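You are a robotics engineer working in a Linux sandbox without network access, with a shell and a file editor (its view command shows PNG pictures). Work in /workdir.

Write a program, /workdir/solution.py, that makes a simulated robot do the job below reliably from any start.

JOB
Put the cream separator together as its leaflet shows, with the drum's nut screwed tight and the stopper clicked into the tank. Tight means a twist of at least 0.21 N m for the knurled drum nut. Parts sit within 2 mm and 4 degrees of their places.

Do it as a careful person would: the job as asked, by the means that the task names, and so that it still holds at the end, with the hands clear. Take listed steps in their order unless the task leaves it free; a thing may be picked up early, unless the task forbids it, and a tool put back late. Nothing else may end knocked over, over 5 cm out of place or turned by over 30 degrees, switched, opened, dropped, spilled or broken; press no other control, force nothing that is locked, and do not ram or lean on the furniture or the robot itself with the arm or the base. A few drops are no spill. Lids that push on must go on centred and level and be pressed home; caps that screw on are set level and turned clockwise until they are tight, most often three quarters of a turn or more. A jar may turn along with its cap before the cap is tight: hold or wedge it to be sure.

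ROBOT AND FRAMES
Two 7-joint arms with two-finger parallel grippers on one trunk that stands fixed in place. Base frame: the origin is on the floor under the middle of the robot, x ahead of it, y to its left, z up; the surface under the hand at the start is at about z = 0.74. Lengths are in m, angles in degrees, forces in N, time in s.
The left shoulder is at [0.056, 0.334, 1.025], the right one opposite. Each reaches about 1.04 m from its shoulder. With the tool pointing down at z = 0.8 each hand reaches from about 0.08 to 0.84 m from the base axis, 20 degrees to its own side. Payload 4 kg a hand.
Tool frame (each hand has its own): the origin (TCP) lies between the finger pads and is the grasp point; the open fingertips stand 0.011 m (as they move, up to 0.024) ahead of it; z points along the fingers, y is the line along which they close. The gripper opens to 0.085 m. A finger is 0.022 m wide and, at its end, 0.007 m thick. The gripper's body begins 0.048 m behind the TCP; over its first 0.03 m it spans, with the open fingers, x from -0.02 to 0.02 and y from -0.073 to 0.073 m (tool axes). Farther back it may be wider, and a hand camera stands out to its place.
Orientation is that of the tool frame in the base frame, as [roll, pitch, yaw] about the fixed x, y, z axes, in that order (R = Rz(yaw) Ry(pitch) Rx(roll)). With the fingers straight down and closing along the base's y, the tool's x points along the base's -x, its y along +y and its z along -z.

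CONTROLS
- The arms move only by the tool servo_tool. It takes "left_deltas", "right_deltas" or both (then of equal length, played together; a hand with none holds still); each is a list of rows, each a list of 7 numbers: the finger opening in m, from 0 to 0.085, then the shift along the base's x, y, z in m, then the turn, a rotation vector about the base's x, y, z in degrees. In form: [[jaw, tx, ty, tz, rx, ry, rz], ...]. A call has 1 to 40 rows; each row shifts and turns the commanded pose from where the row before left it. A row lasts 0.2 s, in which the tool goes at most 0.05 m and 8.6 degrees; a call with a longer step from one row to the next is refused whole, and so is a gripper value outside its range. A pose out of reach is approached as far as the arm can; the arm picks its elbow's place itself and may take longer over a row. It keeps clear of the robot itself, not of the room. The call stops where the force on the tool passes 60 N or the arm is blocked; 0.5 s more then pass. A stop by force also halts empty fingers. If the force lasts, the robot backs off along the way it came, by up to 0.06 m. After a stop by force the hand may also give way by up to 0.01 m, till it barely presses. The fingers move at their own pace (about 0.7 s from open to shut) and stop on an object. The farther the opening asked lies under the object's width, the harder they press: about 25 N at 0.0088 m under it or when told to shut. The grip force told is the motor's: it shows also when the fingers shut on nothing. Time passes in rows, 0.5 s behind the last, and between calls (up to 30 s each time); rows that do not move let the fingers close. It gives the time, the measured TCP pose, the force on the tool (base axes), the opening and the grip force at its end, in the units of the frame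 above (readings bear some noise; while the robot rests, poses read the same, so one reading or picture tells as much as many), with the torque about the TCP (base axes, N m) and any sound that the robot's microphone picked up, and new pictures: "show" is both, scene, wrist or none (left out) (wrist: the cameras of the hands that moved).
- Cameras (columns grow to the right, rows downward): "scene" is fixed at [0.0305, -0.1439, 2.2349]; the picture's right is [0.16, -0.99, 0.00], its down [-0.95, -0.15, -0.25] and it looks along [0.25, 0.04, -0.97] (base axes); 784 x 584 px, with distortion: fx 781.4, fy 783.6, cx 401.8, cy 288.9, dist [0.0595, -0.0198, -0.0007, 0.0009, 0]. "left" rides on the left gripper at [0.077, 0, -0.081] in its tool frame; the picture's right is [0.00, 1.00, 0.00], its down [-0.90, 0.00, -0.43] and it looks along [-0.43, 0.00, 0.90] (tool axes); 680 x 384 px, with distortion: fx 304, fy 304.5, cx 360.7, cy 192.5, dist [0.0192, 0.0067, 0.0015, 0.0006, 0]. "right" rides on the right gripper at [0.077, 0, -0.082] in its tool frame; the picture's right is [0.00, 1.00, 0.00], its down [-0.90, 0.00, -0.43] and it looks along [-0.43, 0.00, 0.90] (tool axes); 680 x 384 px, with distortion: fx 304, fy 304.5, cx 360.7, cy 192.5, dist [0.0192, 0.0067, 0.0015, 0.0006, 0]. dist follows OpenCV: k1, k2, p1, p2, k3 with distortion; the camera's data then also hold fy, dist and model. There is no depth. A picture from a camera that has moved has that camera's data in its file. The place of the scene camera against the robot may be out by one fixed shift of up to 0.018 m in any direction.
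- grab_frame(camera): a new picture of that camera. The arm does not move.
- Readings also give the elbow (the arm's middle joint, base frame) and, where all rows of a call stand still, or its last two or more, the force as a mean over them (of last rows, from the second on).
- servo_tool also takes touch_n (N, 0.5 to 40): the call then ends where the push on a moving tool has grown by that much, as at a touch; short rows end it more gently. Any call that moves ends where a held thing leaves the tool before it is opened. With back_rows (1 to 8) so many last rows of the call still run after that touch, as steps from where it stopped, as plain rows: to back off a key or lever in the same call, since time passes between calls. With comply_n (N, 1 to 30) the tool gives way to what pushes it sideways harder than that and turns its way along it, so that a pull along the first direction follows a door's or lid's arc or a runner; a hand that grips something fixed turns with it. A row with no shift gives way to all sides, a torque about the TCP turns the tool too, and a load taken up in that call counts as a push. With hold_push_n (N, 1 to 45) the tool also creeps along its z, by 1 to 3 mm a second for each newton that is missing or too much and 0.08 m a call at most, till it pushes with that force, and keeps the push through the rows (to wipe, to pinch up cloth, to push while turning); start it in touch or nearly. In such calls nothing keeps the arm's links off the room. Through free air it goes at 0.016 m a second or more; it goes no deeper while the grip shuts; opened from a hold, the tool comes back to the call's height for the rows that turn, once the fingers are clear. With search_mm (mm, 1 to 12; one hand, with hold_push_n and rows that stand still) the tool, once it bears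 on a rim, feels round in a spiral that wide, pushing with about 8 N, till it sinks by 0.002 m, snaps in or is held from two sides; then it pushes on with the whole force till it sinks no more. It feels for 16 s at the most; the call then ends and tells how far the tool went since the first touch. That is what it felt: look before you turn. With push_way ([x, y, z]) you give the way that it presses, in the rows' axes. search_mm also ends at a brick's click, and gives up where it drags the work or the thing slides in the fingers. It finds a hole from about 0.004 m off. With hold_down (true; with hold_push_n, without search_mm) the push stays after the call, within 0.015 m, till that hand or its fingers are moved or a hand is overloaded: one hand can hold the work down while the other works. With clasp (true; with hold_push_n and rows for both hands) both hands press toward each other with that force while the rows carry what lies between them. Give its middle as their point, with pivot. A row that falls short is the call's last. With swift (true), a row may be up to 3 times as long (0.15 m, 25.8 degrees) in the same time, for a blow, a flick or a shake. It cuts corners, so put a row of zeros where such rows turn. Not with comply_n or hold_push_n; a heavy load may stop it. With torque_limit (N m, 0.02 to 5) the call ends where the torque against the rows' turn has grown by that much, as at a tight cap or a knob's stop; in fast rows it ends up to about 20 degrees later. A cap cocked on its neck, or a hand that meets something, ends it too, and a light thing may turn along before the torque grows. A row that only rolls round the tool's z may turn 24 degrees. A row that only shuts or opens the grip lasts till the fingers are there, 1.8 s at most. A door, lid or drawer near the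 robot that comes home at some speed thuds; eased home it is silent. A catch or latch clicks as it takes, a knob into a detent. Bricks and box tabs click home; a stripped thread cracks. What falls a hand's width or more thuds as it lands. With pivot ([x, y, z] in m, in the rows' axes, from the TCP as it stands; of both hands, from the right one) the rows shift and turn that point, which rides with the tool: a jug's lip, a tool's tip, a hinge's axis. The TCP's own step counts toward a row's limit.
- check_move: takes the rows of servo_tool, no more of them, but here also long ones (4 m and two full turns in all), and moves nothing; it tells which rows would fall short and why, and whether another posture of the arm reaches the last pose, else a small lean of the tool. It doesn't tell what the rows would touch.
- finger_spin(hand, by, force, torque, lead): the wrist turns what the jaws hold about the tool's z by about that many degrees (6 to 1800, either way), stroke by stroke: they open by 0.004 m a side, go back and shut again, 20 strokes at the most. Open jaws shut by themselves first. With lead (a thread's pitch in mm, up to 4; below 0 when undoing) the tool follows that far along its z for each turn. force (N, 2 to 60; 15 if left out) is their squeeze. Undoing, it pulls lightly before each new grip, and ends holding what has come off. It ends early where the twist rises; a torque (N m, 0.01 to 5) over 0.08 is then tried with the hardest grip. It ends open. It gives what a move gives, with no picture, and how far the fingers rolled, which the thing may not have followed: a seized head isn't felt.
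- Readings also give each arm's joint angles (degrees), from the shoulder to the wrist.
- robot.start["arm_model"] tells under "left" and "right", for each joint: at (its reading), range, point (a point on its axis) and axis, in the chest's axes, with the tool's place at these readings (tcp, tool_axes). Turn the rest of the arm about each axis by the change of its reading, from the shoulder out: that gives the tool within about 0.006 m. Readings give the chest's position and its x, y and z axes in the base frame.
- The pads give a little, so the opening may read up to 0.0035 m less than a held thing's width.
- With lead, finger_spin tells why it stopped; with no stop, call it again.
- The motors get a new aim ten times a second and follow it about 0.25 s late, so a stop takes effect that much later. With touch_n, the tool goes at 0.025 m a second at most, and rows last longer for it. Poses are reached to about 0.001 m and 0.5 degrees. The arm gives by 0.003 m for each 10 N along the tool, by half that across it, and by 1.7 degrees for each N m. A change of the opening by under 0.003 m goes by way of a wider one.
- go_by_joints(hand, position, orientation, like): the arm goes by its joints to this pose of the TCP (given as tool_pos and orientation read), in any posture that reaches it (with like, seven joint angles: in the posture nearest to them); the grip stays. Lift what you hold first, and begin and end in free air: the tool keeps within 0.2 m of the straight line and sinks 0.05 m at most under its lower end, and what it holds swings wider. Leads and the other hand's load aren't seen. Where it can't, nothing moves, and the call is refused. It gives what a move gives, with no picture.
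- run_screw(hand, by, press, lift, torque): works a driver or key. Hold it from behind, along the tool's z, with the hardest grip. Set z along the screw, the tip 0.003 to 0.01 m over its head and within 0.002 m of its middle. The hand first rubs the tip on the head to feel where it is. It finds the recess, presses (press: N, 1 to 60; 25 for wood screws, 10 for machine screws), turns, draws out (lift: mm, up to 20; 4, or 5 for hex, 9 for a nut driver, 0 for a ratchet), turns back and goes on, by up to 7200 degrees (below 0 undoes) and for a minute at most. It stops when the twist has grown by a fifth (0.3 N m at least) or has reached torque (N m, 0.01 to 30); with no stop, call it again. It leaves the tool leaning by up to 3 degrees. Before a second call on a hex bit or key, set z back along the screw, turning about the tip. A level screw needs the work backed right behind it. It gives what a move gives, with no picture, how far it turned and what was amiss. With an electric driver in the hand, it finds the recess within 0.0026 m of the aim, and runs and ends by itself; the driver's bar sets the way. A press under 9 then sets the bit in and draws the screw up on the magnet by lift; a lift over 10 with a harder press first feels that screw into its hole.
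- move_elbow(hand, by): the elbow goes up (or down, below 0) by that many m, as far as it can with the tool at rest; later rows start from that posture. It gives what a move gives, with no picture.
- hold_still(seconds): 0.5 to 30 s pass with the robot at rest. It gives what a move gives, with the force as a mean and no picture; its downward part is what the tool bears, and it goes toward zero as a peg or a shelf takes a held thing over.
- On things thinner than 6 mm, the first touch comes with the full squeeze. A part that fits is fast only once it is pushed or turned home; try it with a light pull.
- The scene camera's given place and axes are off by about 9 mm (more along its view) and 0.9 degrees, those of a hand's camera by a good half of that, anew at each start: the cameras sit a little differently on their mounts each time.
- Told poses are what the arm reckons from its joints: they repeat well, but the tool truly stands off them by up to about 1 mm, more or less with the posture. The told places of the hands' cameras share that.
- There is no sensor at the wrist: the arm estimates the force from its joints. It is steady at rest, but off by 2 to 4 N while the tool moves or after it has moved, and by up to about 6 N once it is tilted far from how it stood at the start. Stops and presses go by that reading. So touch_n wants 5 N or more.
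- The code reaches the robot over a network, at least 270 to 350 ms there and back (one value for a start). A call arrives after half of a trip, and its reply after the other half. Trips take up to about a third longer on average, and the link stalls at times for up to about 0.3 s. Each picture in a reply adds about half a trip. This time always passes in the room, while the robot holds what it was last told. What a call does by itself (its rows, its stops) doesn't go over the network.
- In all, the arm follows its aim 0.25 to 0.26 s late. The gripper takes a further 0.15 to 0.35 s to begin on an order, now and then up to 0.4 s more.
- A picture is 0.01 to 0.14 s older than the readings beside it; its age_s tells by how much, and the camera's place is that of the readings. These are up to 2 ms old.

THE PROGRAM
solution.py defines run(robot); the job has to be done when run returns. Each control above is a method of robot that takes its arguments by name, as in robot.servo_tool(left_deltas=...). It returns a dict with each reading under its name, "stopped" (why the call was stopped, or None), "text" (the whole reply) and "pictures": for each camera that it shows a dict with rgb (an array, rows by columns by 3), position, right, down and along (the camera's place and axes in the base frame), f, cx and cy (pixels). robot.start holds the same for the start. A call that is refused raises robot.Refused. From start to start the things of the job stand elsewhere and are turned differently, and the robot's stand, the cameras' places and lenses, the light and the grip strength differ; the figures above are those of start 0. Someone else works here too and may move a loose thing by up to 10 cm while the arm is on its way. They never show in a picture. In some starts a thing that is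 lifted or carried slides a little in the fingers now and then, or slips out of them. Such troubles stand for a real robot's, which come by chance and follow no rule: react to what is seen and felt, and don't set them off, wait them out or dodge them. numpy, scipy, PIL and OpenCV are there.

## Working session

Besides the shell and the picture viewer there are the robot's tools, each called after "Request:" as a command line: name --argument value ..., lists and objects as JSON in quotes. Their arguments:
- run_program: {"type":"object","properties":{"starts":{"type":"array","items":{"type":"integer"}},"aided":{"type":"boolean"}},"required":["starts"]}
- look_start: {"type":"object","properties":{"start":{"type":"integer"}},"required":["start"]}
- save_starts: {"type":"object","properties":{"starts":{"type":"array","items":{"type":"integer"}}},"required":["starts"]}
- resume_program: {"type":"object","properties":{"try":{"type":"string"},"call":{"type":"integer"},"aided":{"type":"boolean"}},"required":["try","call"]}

Start 0 reads:
t: 0.0
left_tool_pos: [0.3977, 0.2309, 1.1043]
left_orientation: [179.9, 0.1, 180.0]
left_wrist_force: [0.0, 0.0, 0.0]
left_wrist_torque: [0.0, 0.0, 0.0]
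left_gripper_width: 0.0851
left_grasp_force: 0.1
left_joint angles: [-42.9, 26.7, -90.4, 88.7, 26.8, 91.3, 133.2]
left_elbow: [0.186, 0.4641, 1.4031]
right_tool_pos: [0.4232, -0.1808, 1.0705]
right_orientation: [-180.0, 0.1, -180.0]
right_wrist_force: [0.0, 0.0, 0.0]
right_wrist_torque: [0.0, 0.0, 0.0]
right_gripper_width: 0.0851
right_grasp_force: 0.0
right_joint angles: [-13.6, 16.8, -47.8, 87.9, 12.6, 80.7, 144.9]
right_elbow: [0.1729, -0.3648, 1.4289]
chest position: [0.0001, 0.0001, 1.0248]
chest axes: [[1.0, 0.0004, 0.0], [-0.0004, 1.0, 0.0], [0.0, 0.0, 1.0]]
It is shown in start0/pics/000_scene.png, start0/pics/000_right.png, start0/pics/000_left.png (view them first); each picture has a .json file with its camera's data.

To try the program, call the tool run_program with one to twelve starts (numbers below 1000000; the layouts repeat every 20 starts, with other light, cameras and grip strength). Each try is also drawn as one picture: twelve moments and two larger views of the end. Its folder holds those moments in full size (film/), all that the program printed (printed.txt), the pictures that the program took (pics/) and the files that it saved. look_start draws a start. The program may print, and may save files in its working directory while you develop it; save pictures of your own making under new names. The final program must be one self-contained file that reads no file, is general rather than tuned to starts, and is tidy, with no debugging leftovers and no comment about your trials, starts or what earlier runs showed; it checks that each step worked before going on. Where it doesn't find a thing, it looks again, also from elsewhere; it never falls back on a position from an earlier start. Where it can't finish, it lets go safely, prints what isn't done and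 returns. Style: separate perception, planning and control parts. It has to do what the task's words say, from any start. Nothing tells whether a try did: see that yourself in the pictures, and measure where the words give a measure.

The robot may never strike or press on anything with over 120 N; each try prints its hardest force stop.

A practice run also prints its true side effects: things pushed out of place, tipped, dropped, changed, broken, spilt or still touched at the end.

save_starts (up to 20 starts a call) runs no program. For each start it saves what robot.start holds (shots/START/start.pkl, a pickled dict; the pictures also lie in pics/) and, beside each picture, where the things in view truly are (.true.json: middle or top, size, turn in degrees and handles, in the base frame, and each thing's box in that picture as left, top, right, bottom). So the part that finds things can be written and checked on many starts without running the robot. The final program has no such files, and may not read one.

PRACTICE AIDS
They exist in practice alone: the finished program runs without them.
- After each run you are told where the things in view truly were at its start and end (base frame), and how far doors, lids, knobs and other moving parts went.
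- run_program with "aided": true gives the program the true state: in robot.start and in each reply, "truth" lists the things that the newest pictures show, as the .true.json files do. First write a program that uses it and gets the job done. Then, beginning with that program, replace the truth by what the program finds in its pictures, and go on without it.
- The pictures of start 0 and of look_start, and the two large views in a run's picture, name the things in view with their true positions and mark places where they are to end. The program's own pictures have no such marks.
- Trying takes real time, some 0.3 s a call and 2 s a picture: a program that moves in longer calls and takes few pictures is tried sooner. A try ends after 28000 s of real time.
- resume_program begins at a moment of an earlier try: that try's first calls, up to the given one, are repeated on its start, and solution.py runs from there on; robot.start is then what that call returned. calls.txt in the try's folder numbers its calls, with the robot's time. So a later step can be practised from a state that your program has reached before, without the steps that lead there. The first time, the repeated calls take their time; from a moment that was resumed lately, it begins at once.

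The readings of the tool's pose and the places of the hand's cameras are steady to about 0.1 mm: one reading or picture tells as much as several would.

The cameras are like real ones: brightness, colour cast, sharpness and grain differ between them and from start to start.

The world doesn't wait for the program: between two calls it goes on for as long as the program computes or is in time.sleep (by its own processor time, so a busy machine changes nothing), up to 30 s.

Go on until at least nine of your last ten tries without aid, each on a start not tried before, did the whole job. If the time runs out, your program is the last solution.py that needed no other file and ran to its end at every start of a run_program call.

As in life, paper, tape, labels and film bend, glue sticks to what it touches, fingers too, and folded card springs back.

```bash
cd /workdir; ls -laR . | head -50; cat start0/pics/*.json; nproc; free -g; python3 -c "import cv2, scipy, numpy; print(cv2.__version__, scipy.__version__, numpy.__version__)"
```

```text
.:
total 16
drwxr-xr-x  4 agent agent 4096 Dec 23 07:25 .
drwxr-xr-x 22 root  root  4096 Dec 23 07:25 ..
drwxr-xr-x  2 agent agent 4096 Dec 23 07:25 pics
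drwxr-xr-x  3 agent agent 4096 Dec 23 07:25 start0

./pics:
total 8
drwxr-xr-x 2 agent agent 4096 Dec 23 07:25 .
drwxr-xr-x 4 agent agent 4096 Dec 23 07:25 ..

./start0:
total 12
drwxr-xr-x 3 agent agent 4096 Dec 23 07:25 .
drwxr-xr-x 4 agent agent 4096 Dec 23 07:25 ..
drwxr-xr-x 2 agent agent 4096 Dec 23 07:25 pics

./start0/pics:
total 1376
drwxr-xr-x 2 agent agent   4096 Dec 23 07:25 .
drwxr-xr-x 3 agent agent   4096 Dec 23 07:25 ..
-rw-r--r-- 1 agent agent    270 Jan  1  1970 000_left.json
-rw-r--r-- 1 agent agent 379411 Jan  1  1970 000_left.png
-rw-r--r-- 1 agent agent    270 Jan  1  1970 000_right.json
-rw-r--r-- 1 agent agent 371418 Jan  1  1970 000_right.png
-rw-r--r-- 1 agent agent    275 Jan  1  1970 000_scene.json
-rw-r--r-- 1 agent agent 632386 Jan  1  1970 000_scene.png
{"position": [0.3199, 0.2318, 1.1854], "right": [-0.0003, 1.0, 0.0008], "down": [0.9018, -0.0, 0.4322], "along": [0.4322, 0.0009, -0.9018], "f": 304.0, "cx": 360.7, "cy": 192.5, "fy": 304.5, "dist": [0.0192, 0.0067, 0.0015, 0.0006, 0], "model": "radial", "age_s": 0.014}{"position": [0.3475, -0.1817, 1.1515], "right": [-0.0002, 1.0, 0.0002], "down": [0.902, 0.0001, 0.4318], "along": [0.4318, 0.0003, -0.902], "f": 304.0, "cx": 360.7, "cy": 192.5, "fy": 304.5, "dist": [0.0192, 0.0067, 0.0015, 0.0006, 0], "model": "radial", "age_s": 0.02}{"position": [0.0305, -0.1439, 2.2349], "right": [0.1596, -0.9872, 0.0], "down": [-0.955, -0.1544, -0.2532], "along": [0.25, 0.0404, -0.9674], "f": 781.4, "cx": 401.8, "cy": 288.9, "fy": 783.6, "dist": [0.0595, -0.0198, -0.0007, 0.0009, 0], "model": "radial", "age_s": 0.017}2
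               total        used        free      shared  buff/cache   available
Mem:               3           0           3           0           0           3
Swap:              0           0           0
4.12.0 1.16.1 2.3.5
```

View /workdir/start0/pics/000_scene.png

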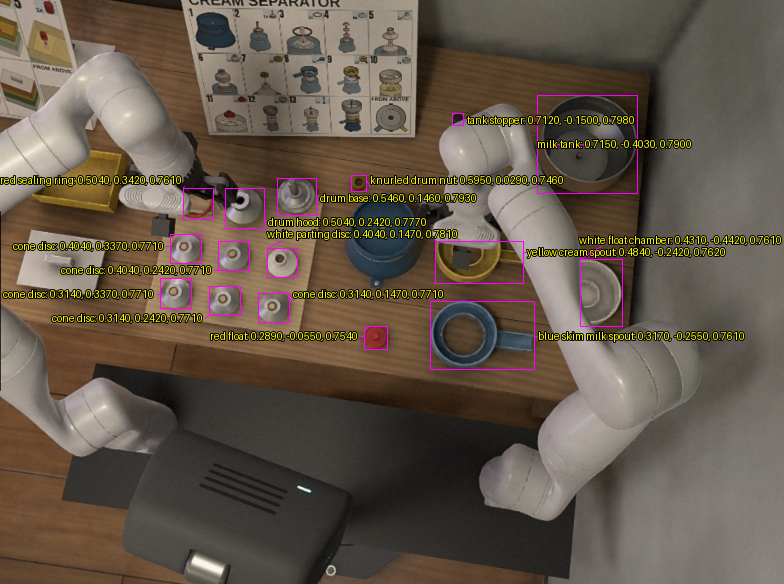

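View /workdir/start0/pics/000_right.png

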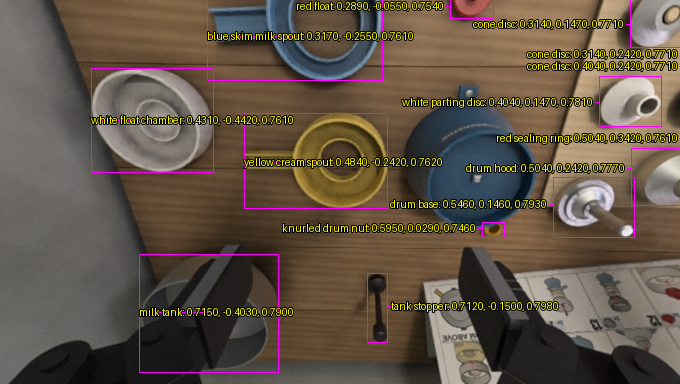

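View /workdir/start0/pics/000_left.png

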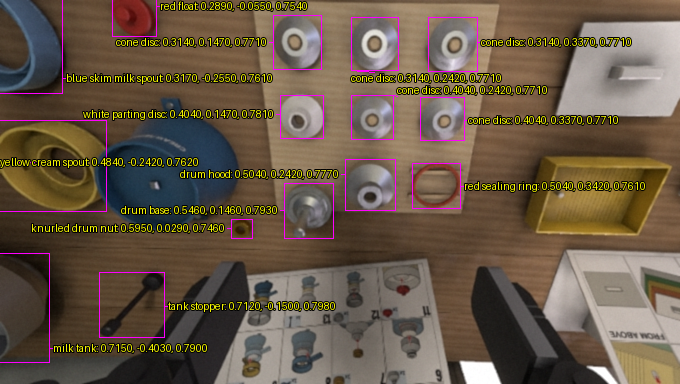

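Request:
save_starts --starts '[0,1,2,3,4,5,6,7,8,9,10,11,12,13,14,15,16,17,18,19]'

```text
shots/0: start.pkl, pics/000_scene.true.json, pics/000_right.true.json, pics/000_left.true.json
shots/1: start.pkl, pics/000_scene.true.json, pics/000_right.true.json, pics/000_left.true.json
shots/2: start.pkl, pics/000_scene.true.json, pics/000_right.true.json, pics/000_left.true.json
shots/3: start.pkl, pics/000_scene.true.json, pics/000_right.true.json, pics/000_left.true.json
shots/4: start.pkl, pics/000_scene.true.json, pics/000_right.true.json, pics/000_left.true.json
shots/5: start.pkl, pics/000_scene.true.json, pics/000_right.true.json, pics/000_left.true.json
shots/6: start.pkl, pics/000_scene.true.json, pics/000_right.true.json, pics/000_left.true.json
shots/7: start.pkl, pics/000_scene.true.json, pics/000_right.true.json, pics/000_left.true.json
shots/8: start.pkl, pics/000_scene.true.json, pics/000_right.true.json, pics/000_left.true.json
shots/9: start.pkl, pics/000_scene.true.json, pics/000_right.true.json, pics/000_left.true.json
shots/10: start.pkl, pics/000_scene.true.json, pics/000_right.true.json, pics/000_left.true.json
shots/11: start.pkl, pics/000_scene.true.json, pics/000_right.true.json, pics/000_left.true.json
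shots/12: start.pkl, pics/000_scene.true.json, pics/000_right.true.json, pics/000_left.true.json
shots/13: start.pkl, pics/000_scene.true.json, pics/000_right.true.json, pics/000_left.true.json
shots/14: start.pkl, pics/000_scene.true.json, pics/000_right.true.json, pics/000_left.true.json
shots/15: start.pkl, pics/000_scene.true.json, pics/000_right.true.json, pics/000_left.true.json
shots/16: start.pkl, pics/000_scene.true.json, pics/000_right.true.json, pics/000_left.true.json
shots/17: start.pkl, pics/000_scene.true.json, pics/000_right.true.json, pics/000_left.true.json
shots/18: start.pkl, pics/000_scene.true.json, pics/000_right.true.json, pics/000_left.true.json
shots/19: start.pkl, pics/000_scene.true.json, pics/000_right.true.json, pics/000_left.true.json
```

```bash
cd /workdir; ls -R shots/0; cat shots/0/pics/000_scene.true.json; echo; python3 -c "
import pickle
d=pickle.load(open('shots/0/start.pkl','rb'))
for k,v in d.items():
    if k=='pictures':
        for c,p in v.items(): print(c,{a:(b if a!='rgb' else b.shape) for a,b in p.items()})
    else: print(k,':',v)
"
```

```text
shots/0:
pics
start.pkl

shots/0/pics:
000_left.json
000_left.png
000_left.true.json
000_right.json
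000_right.png
000_right.true.json
000_scene.json
000_scene.png
000_scene.true.json
{"time_s": 0.0, "things": [{"name": "drum base", "centre": [0.546, 0.146, 0.793], "size": [0.074, 0.074, 0.088], "yaw": 11.0, "tilt": 0, "foot_top_z": [0.749, 0.837], "box": [277, 178, 316, 215]}, {"name": "red sealing ring", "centre": [0.504, 0.342, 0.761], "size": [0.072, 0.072, 0.005], "yaw": -90.0, "tilt": 0, "foot_top_z": [0.759, 0.764], "box": [183, 188, 213, 219]}, {"name": "cone disc", "centre": [0.314, 0.337, 0.771], "size": [0.058, 0.057, 0.014], "yaw": -90.0, "tilt": 0, "foot_top_z": [0.764, 0.778], "box": [160, 278, 191, 308]}, {"name": "cone disc", "centre": [0.314, 0.242, 0.771], "size": [0.058, 0.057, 0.014], "yaw": -90.0, "tilt": 0, "foot_top_z": [0.764, 0.778], "box": [209, 286, 240, 315]}, {"name": "cone disc", "centre": [0.314, 0.147, 0.771], "size": [0.058, 0.057, 0.014], "yaw": -90.0, "tilt": 0, "foot_top_z": [0.764, 0.778], "box": [258, 293, 289, 322]}, {"name": "cone disc", "centre": [0.404, 0.337, 0.771], "size": [0.058, 0.057, 0.014], "yaw": -90.0, "tilt": 0, "foot_top_z": [0.764, 0.778], "box": [170, 234, 201, 263]}, {"name": "cone disc", "centre": [0.404, 0.242, 0.771], "size": [0.058, 0.057, 0.014], "yaw": -90.0, "tilt": 0, "foot_top_z": [0.764, 0.778], "box": [218, 241, 249, 270]}, {"name": "white parting disc", "centre": [0.404, 0.147, 0.781], "size": [0.058, 0.057, 0.032], "yaw": -90.0, "tilt": 0, "foot_top_z": [0.764, 0.797], "box": [267, 248, 297, 277]}, {"name": "drum hood", "centre": [0.504, 0.242, 0.777], "size": [0.073, 0.073, 0.057], "yaw": -90.0, "tilt": 0, "foot_top_z": [0.749, 0.806], "box": [225, 188, 264, 228]}, {"name": "blue skim milk spout", "centre": [0.317, -0.255, 0.761], "size": [0.195, 0.124, 0.042], "yaw": -88.0, "tilt": 0, "foot_top_z":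 [0.74, 0.782], "box": [430, 301, 534, 369]}, {"name": "yellow cream spout", "centre": [0.484, -0.242, 0.762], "size": [0.195, 0.124, 0.045], "yaw": -88.0, "tilt": 0, "foot_top_z": [0.74, 0.785], "box": [435, 241, 523, 283]}, {"name": "white float chamber", "centre": [0.431, -0.442, 0.761], "size": [0.124, 0.124, 0.043], "yaw": 99.0, "tilt": 0, "foot_top_z": [0.74, 0.783], "box": [580, 259, 622, 326]}, {"name": "red float", "centre": [0.289, -0.055, 0.754], "size": [0.044, 0.044, 0.028], "yaw": 82.0, "tilt": 0, "foot_top_z": [0.74, 0.768], "box": [364, 326, 387, 349]}, {"name": "milk tank", "centre": [0.715, -0.403, 0.79], "size": [0.18, 0.18, 0.1], "yaw": -92.0, "tilt": 0, "foot_top_z": [0.74, 0.84], "box": [537, 95, 637, 193]}, {"name": "knurled drum nut", "centre": [0.595, 0.029, 0.746], "size": [0.03, 0.029, 0.013], "yaw": 179.0, "tilt": 0, "foot_top_z": [0.74, 0.753], "box": [351, 175, 366, 191]}, {"name": "tank stopper", "centre": [0.712, -0.15, 0.798], "size": [0.032, 0.032, 0.117], "yaw": -111.0, "tilt": 0, "foot_top_z": [0.74, 0.857], "box": [452, 113, 463, 125]}]}
stopped : None
text : t: 0.0
left_tool_pos: [0.3977, 0.2309, 1.1043]
left_orientation: [179.9, 0.1, 180.0]
left_wrist_force: [0.0, 0.0, 0.0]
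left_wrist_torque: [0.0, 0.0, 0.0]
left_gripper_width: 0.0851
left_grasp_force: 0.1
left_joint angles: [-42.9, 26.7, -90.4, 88.7, 26.8, 91.3, 133.2]
left_elbow: [0.186, 0.4641, 1.4031]
right_tool_pos: [0.4232, -0.1808, 1.0705]
right_orientation: [-180.0, 0.1, -180.0]
right_wrist_force: [0.0, 0.0, 0.0]
right_wrist_torque: [0.0, 0.0, 0.0]
right_gripper_width: 0.0851
right_grasp_force: 0.0
right_joint angles: [-13.6, 16.8, -47.8, 87.9, 12.6, 80.7, 144.9]
right_elbow: [0.1729, -0.3648, 1.4289]
chest position: [0.0001, 0.0001, 1.0248]
chest axes: [[1.0, 0.0004, 0.0], [-0.0004, 1.0, 0.0], [0.0, 0.0, 1.0]]
t : 0.0
left_tool_pos : [0.3977, 0.2309, 1.1043]
left_orientation : [179.9, 0.1, 180.0]
left_wrist_force : [0.0, 0.0, 0.0]
left_wrist_torque : [0.0, 0.0, 0.0]
left_gripper_width : 0.0851
left_grasp_force : 0.1
left_joint angles : [-42.9, 26.7, -90.4, 88.7, 26.8, 91.3, 133.2]
left_elbow : [0.186, 0.4641, 1.4031]
right_tool_pos : [0.4232, -0.1808, 1.0705]
right_orientation : [-180.0, 0.1, -180.0]
right_wrist_force : [0.0, 0.0, 0.0]
right_wrist_torque : [0.0, 0.0, 0.0]
right_gripper_width : 0.0851
right_grasp_force : 0.0
right_joint angles : [-13.6, 16.8, -47.8, 87.9, 12.6, 80.7, 144.9]
right_elbow : [0.1729, -0.3648, 1.4289]
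chest position : [0.0001, 0.0001, 1.0248]
chest axes : [[1.0, 0.0004, 0.0], [-0.0004, 1.0, 0.0], [0.0, 0.0, 1.0]]
scene {'position': array([ 0.0305, -0.1439,  2.2349]), 'right': array([ 0.1596, -0.9872,  0.    ]), 'down': array([-0.955 , -0.1544, -0.2532]), 'along': array([ 0.25  ,  0.0404, -0.9674]), 'f': 781.4, 'cx': 401.8, 'cy': 288.9, 'fy': 783.6, 'dist': array([ 0.0595, -0.0198, -0.0007,  0.0009,  0.    ]), 'model': 'radial', 'age_s': 0.017, 'rgb': (584, 784, 3)}
right {'position': array([ 0.3475, -0.1817,  1.1515]), 'right': array([-2.e-04,  1.e+00,  2.e-04]), 'down': array([9.020e-01, 1.000e-04, 4.318e-01]), 'along': array([ 4.318e-01,  3.000e-04, -9.020e-01]), 'f': 304.0, 'cx': 360.7, 'cy': 192.5, 'fy': 304.5, 'dist': array([0.0192, 0.0067, 0.0015, 0.0006, 0.    ]), 'model': 'radial', 'age_s': 0.02, 'rgb': (384, 680, 3)}
left {'position': array([0.3199, 0.2318, 1.1854]), 'right': array([-3.e-04,  1.e+00,  8.e-04]), 'down': array([ 0.9018, -0.    ,  0.4322]), 'along': array([ 4.322e-01,  9.000e-04, -9.018e-01]), 'f': 304.0, 'cx': 360.7, 'cy': 192.5, 'fy': 304.5, 'dist': array([0.0192, 0.0067, 0.0015, 0.0006, 0.    ]), 'model': 'radial', 'age_s': 0.014, 'rgb': (384, 680, 3)}
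arm_model : {'left': {'at': [-42.92, 26.73, -90.36, 88.66, 26.85, 91.33, 133.22], 'range': [[-175.0, 175.0], [-126.0, 126.0], [-175.0, 175.0], [2.0, 145.0], [-175.0, 175.0], [-117.0, 117.0], [-175.0, 175.0]], 'point': [[0.06, 0.33, -0.1284], [0.0563, 0.3339, 0.0], [0.1213, 0.403, 0.1879], [0.1864, 0.4636, 0.3787], [0.3248, 0.3079, 0.3865], [0.3972, 0.2306, 0.389], [0.3974, 0.2306, 0.2215]], 'axis': [[0.0, 0.0, -1.0], [-0.6809, 0.7323, 0.0], [0.3294, 0.3063, 0.8931], [0.6583, 0.6036, -0.4498], [0.6844, -0.7287, 0.0237], [0.7289, 0.6846, 0.0019], [0.0017, 0.001, -1.0]], 'slides': [False, False, False, False, False, False, False], 'tcp': [0.3976, 0.2308, 0.0795], 'tool_axes': [[-1.0, 0.0002, -0.0017], [0.0002, 1.0, 0.001], [0.0017, 0.001, -1.0]]}, 'right': {'at': [-13.57, 16.85, -47.84, 87.94, 12.59, 80.73, 144.94], 'range': [[-175.0, 175.0], [-126.0, 126.0], [-175.0, 175.0], [2.0, 145.0], [-175.0, 175.0], [-117.0, 117.0], [-175.0, 175.0]], 'point': [[0.06, -0.33, -0.1284], [0.0587, -0.3352, 0.0], [0.1165, -0.3557, 0.2013], [0.1724, -0.3648, 0.4041], [0.3374, -0.2414, 0.3721], [0.4229, -0.1812, 0.3552], [0.423, -0.181, 0.1877]], 'axis': [[0.0, 0.0, 1.0], [0.2347, 0.9721, 0.0], [-0.2818, 0.068, -0.9571], [-0.5321, 0.8189, 0.2149], [-0.808, -0.567, 0.1599], [-0.5744, 0.8185, -0.0003], [-0.0011, -0.0004, 1.0]], 'slides': [False, False, False, False, False, False, False], 'tcp': [0.4232, -0.1809, 0.0457], 'tool_axes': [[-1.0, 0.0001, -0.0011], [0.0001, 1.0, 0.0004], [0.0011, 0.0004, -1.0]]}}
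```

View /workdir/shots/0/pics/000_scene.png

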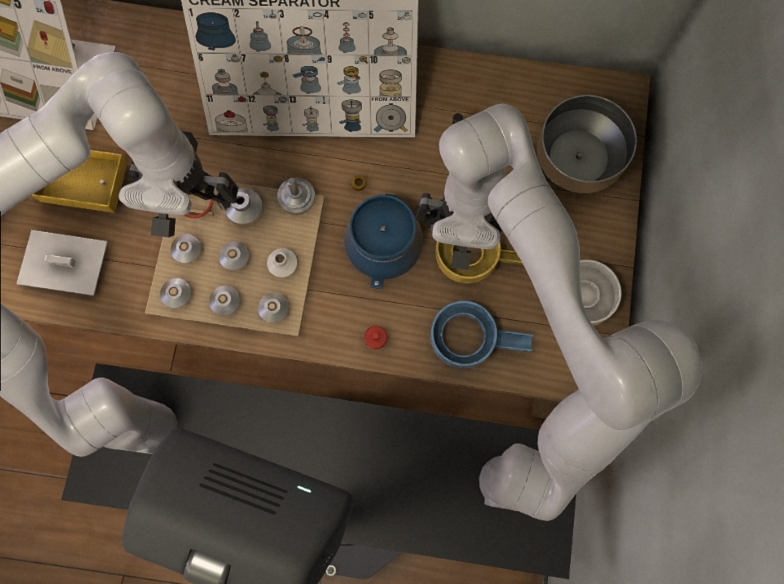

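```bash
cd /workdir; mkdir -p v; python3 -c "
from PIL import Image
import numpy as np
ims=[Image.open(f'shots/{i}/pics/000_scene.png').convert('RGB') for i in range(20)]
print([im.size for im in ims])
for k in range(2):
    W=Image.new('RGB',(4*490,3*365))
    for j,im in enumerate(ims[k*10:k*10+10]):
        W.paste(im.resize((490,365),Image.LANCZOS),((j%4)*490,(j//4)*365))
    W.save(f'v/all{k}.png')
ims[0].crop((170,0,430,145)).resize((1560,870),Image.LANCZOS).save('v/leaf0.png')
"
python3 - <<'E'
import json
for i in range(20):
    d=json.load(open(f'/workdir/shots/{i}/pics/000_scene.true.json'))
    print(i,'; '.join(f"{t['name'].split()[-1] if 'spout' not in t['name'] else t['name'].split()[0]} {t['centre'][0]:.2f},{t['centre'][1]:.2f}"+(f"@{t['yaw']:.0f}" if 'spout' in t['name'] else '') for t in d['things'] if t['name']!='cone disc'), sum(t['name']=='cone disc' for t in d['things']))
E
```

```text
[(784, 584), (784, 584), (784, 584), (784, 584), (784, 584), (784, 584), (784, 584), (784, 584), (784, 584), (784, 584), (784, 584), (784, 584), (784, 584), (784, 584), (784, 584), (784, 584), (784, 584), (784, 584), (784, 584), (784, 584)]
0 base 0.55,0.15; ring 0.50,0.34; disc 0.40,0.15; hood 0.50,0.24; blue 0.32,-0.26@-88; yellow 0.48,-0.24@-88; chamber 0.43,-0.44; float 0.29,-0.06; tank 0.71,-0.40; nut 0.59,0.03; stopper 0.71,-0.15 5
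1 base 0.64,0.16; ring 0.65,0.36; disc 0.54,0.17; hood 0.64,0.26; blue 0.45,-0.07@-95; yellow 0.88,-0.16@2; chamber 0.46,-0.32; float 0.69,-0.12; tank 0.75,-0.34; nut 0.43,0.07; stopper 0.58,-0.33 5
2 base 0.70,-0.12; ring 0.55,0.27; disc 0.45,0.08; hood 0.55,0.17; blue 0.38,-0.33@-87; yellow 0.64,-0.30@180; chamber 0.49,-0.53; float 0.33,-0.12; tank 0.69,-0.48; nut 0.40,-0.02; stopper 0.44,-0.13 5
3 base 0.63,0.17; ring 0.63,0.41; disc 0.53,0.21; hood 0.63,0.30; blue 0.47,-0.19@-95; yellow 0.64,-0.18@-83; chamber 0.46,-0.41; float 0.43,0.02; tank 0.84,-0.19; nut 0.46,-0.05; stopper 0.72,-0.35 5
4 base 0.48,0.11; ring 0.50,0.35; disc 0.40,0.16; hood 0.50,0.23; blue 0.40,-0.22@-2; yellow 0.75,-0.14@-5; chamber 0.33,-0.45; float 0.36,-0.08; tank 0.52,-0.45; nut 0.31,0.01; stopper 0.56,-0.17 5
5 base 0.45,0.06; ring 0.59,0.41; disc 0.49,0.22; hood 0.63,0.24; blue 0.40,-0.21@-112; yellow 0.58,-0.24@-93; chamber 0.43,-0.40; float 0.73,-0.15; tank 0.74,-0.37; nut 0.36,0.01; stopper 0.44,-0.05 5
6 base 0.57,0.18; ring 0.54,0.41; disc 0.48,0.20; hood 0.56,0.31; blue 0.39,-0.12@-73; yellow 0.73,-0.11@11; chamber 0.39,-0.40; float 0.46,0.08; tank 0.74,-0.40; nut 0.39,0.05; stopper 0.76,-0.25 5
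7 base 0.63,0.10; ring 0.59,0.34; disc 0.49,0.14; hood 0.62,0.23; blue 0.44,-0.20@-81; yellow 0.76,-0.23@-2; chamber 0.48,-0.44; float 0.41,-0.00; tank 0.70,-0.41; nut 0.72,-0.09; stopper 0.58,-0.26 5
8 base 0.53,0.06; ring 0.67,0.34; disc 0.56,0.15; hood 0.68,0.16; blue 0.47,-0.26@-95; yellow 0.82,-0.20@-110; chamber 0.48,-0.46; float 0.59,-0.18; tank 0.74,-0.42; nut 0.43,-0.04; stopper 0.60,-0.33 5
9 base 0.65,0.17; ring 0.63,0.41; disc 0.53,0.21; hood 0.63,0.31; blue 0.47,-0.14@-70; yellow 0.85,-0.12@53; chamber 0.46,-0.36; float 0.45,0.03; tank 0.78,-0.36; nut 0.54,0.11; stopper 0.61,-0.43 5
10 base 0.53,0.15; ring 0.51,0.36; disc 0.39,0.18; hood 0.50,0.26; blue 0.33,-0.21@-90; yellow 0.72,-0.07@19; chamber 0.33,-0.41; float 0.56,-0.10; tank 0.62,-0.38; nut 0.29,-0.01; stopper 0.36,-0.04 5
11 base 0.55,0.17; ring 0.54,0.38; disc 0.43,0.18; hood 0.40,0.47; blue 0.38,-0.18@-97; yellow 0.54,-0.18@-93; chamber 0.41,-0.40; float 0.36,-0.04; tank 0.72,-0.36; nut 0.46,-0.04; stopper 0.69,-0.20 5
12 base 0.50,0.14; ring 0.51,0.40; disc 0.39,0.22; hood 0.53,0.30; blue 0.31,-0.19@-88; yellow 0.49,-0.18@-79; chamber 0.38,-0.42; float 0.29,0.10; tank 0.69,-0.21; nut 0.38,0.07; stopper 0.63,-0.40 5
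13 base 0.62,0.25; ring 0.60,0.37; disc 0.50,0.18; hood 0.42,0.47; blue 0.48,-0.19@98; yellow 0.80,-0.12@-119; chamber 0.47,-0.41; float 0.36,0.01; tank 0.68,-0.37; nut 0.42,0.08; stopper 0.43,-0.03 5
14 base 0.54,0.15; ring 0.50,0.38; disc 0.40,0.18; hood 0.40,0.48; blue 0.31,-0.17@87; yellow 0.51,-0.21@-72; chamber 0.31,-0.41; float 0.33,-0.01; tank 0.72,-0.18; nut 0.36,0.08; stopper 0.45,-0.41 5
15 base 0.60,0.11; ring 0.55,0.38; disc 0.45,0.18; hood 0.55,0.28; blue 0.38,-0.11@67; yellow 0.72,-0.15@105; chamber 0.35,-0.35; float 0.40,0.08; tank 0.64,-0.38; nut 0.58,-0.07; stopper 0.51,-0.32 5
16 base 0.36,0.01; ring 0.56,0.40; disc 0.48,0.20; hood 0.57,0.30; blue 0.38,-0.21@-91; yellow 0.73,-0.10@-110; chamber 0.34,-0.42; float 0.58,-0.23; tank 0.73,-0.35; nut 0.59,-0.11; stopper 0.60,-0.32 5
17 base 0.53,0.12; ring 0.51,0.32; disc 0.43,0.12; hood 0.52,0.22; blue 0.32,-0.26@-90; yellow 0.48,-0.31@-85; chamber 0.36,-0.50; float 0.61,-0.15; tank 0.66,-0.38; nut 0.34,-0.01; stopper 0.47,-0.46 5
18 base 0.65,-0.18; ring 0.50,0.33; disc 0.40,0.14; hood 0.52,0.42; blue 0.33,-0.24@-108; yellow 0.51,-0.24@-84; chamber 0.39,-0.48; float 0.28,-0.09; tank 0.59,-0.42; nut 0.30,0.04; stopper 0.77,-0.18 5
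19 base 0.34,0.05; ring 0.52,0.37; disc 0.40,0.19; hood 0.51,0.27; blue 0.33,-0.26@-90; yellow 0.71,-0.20@-18; chamber 0.35,-0.47; float 0.29,-0.05; tank 0.59,-0.40; nut 0.26,0.03; stopper 0.50,-0.23 5
```

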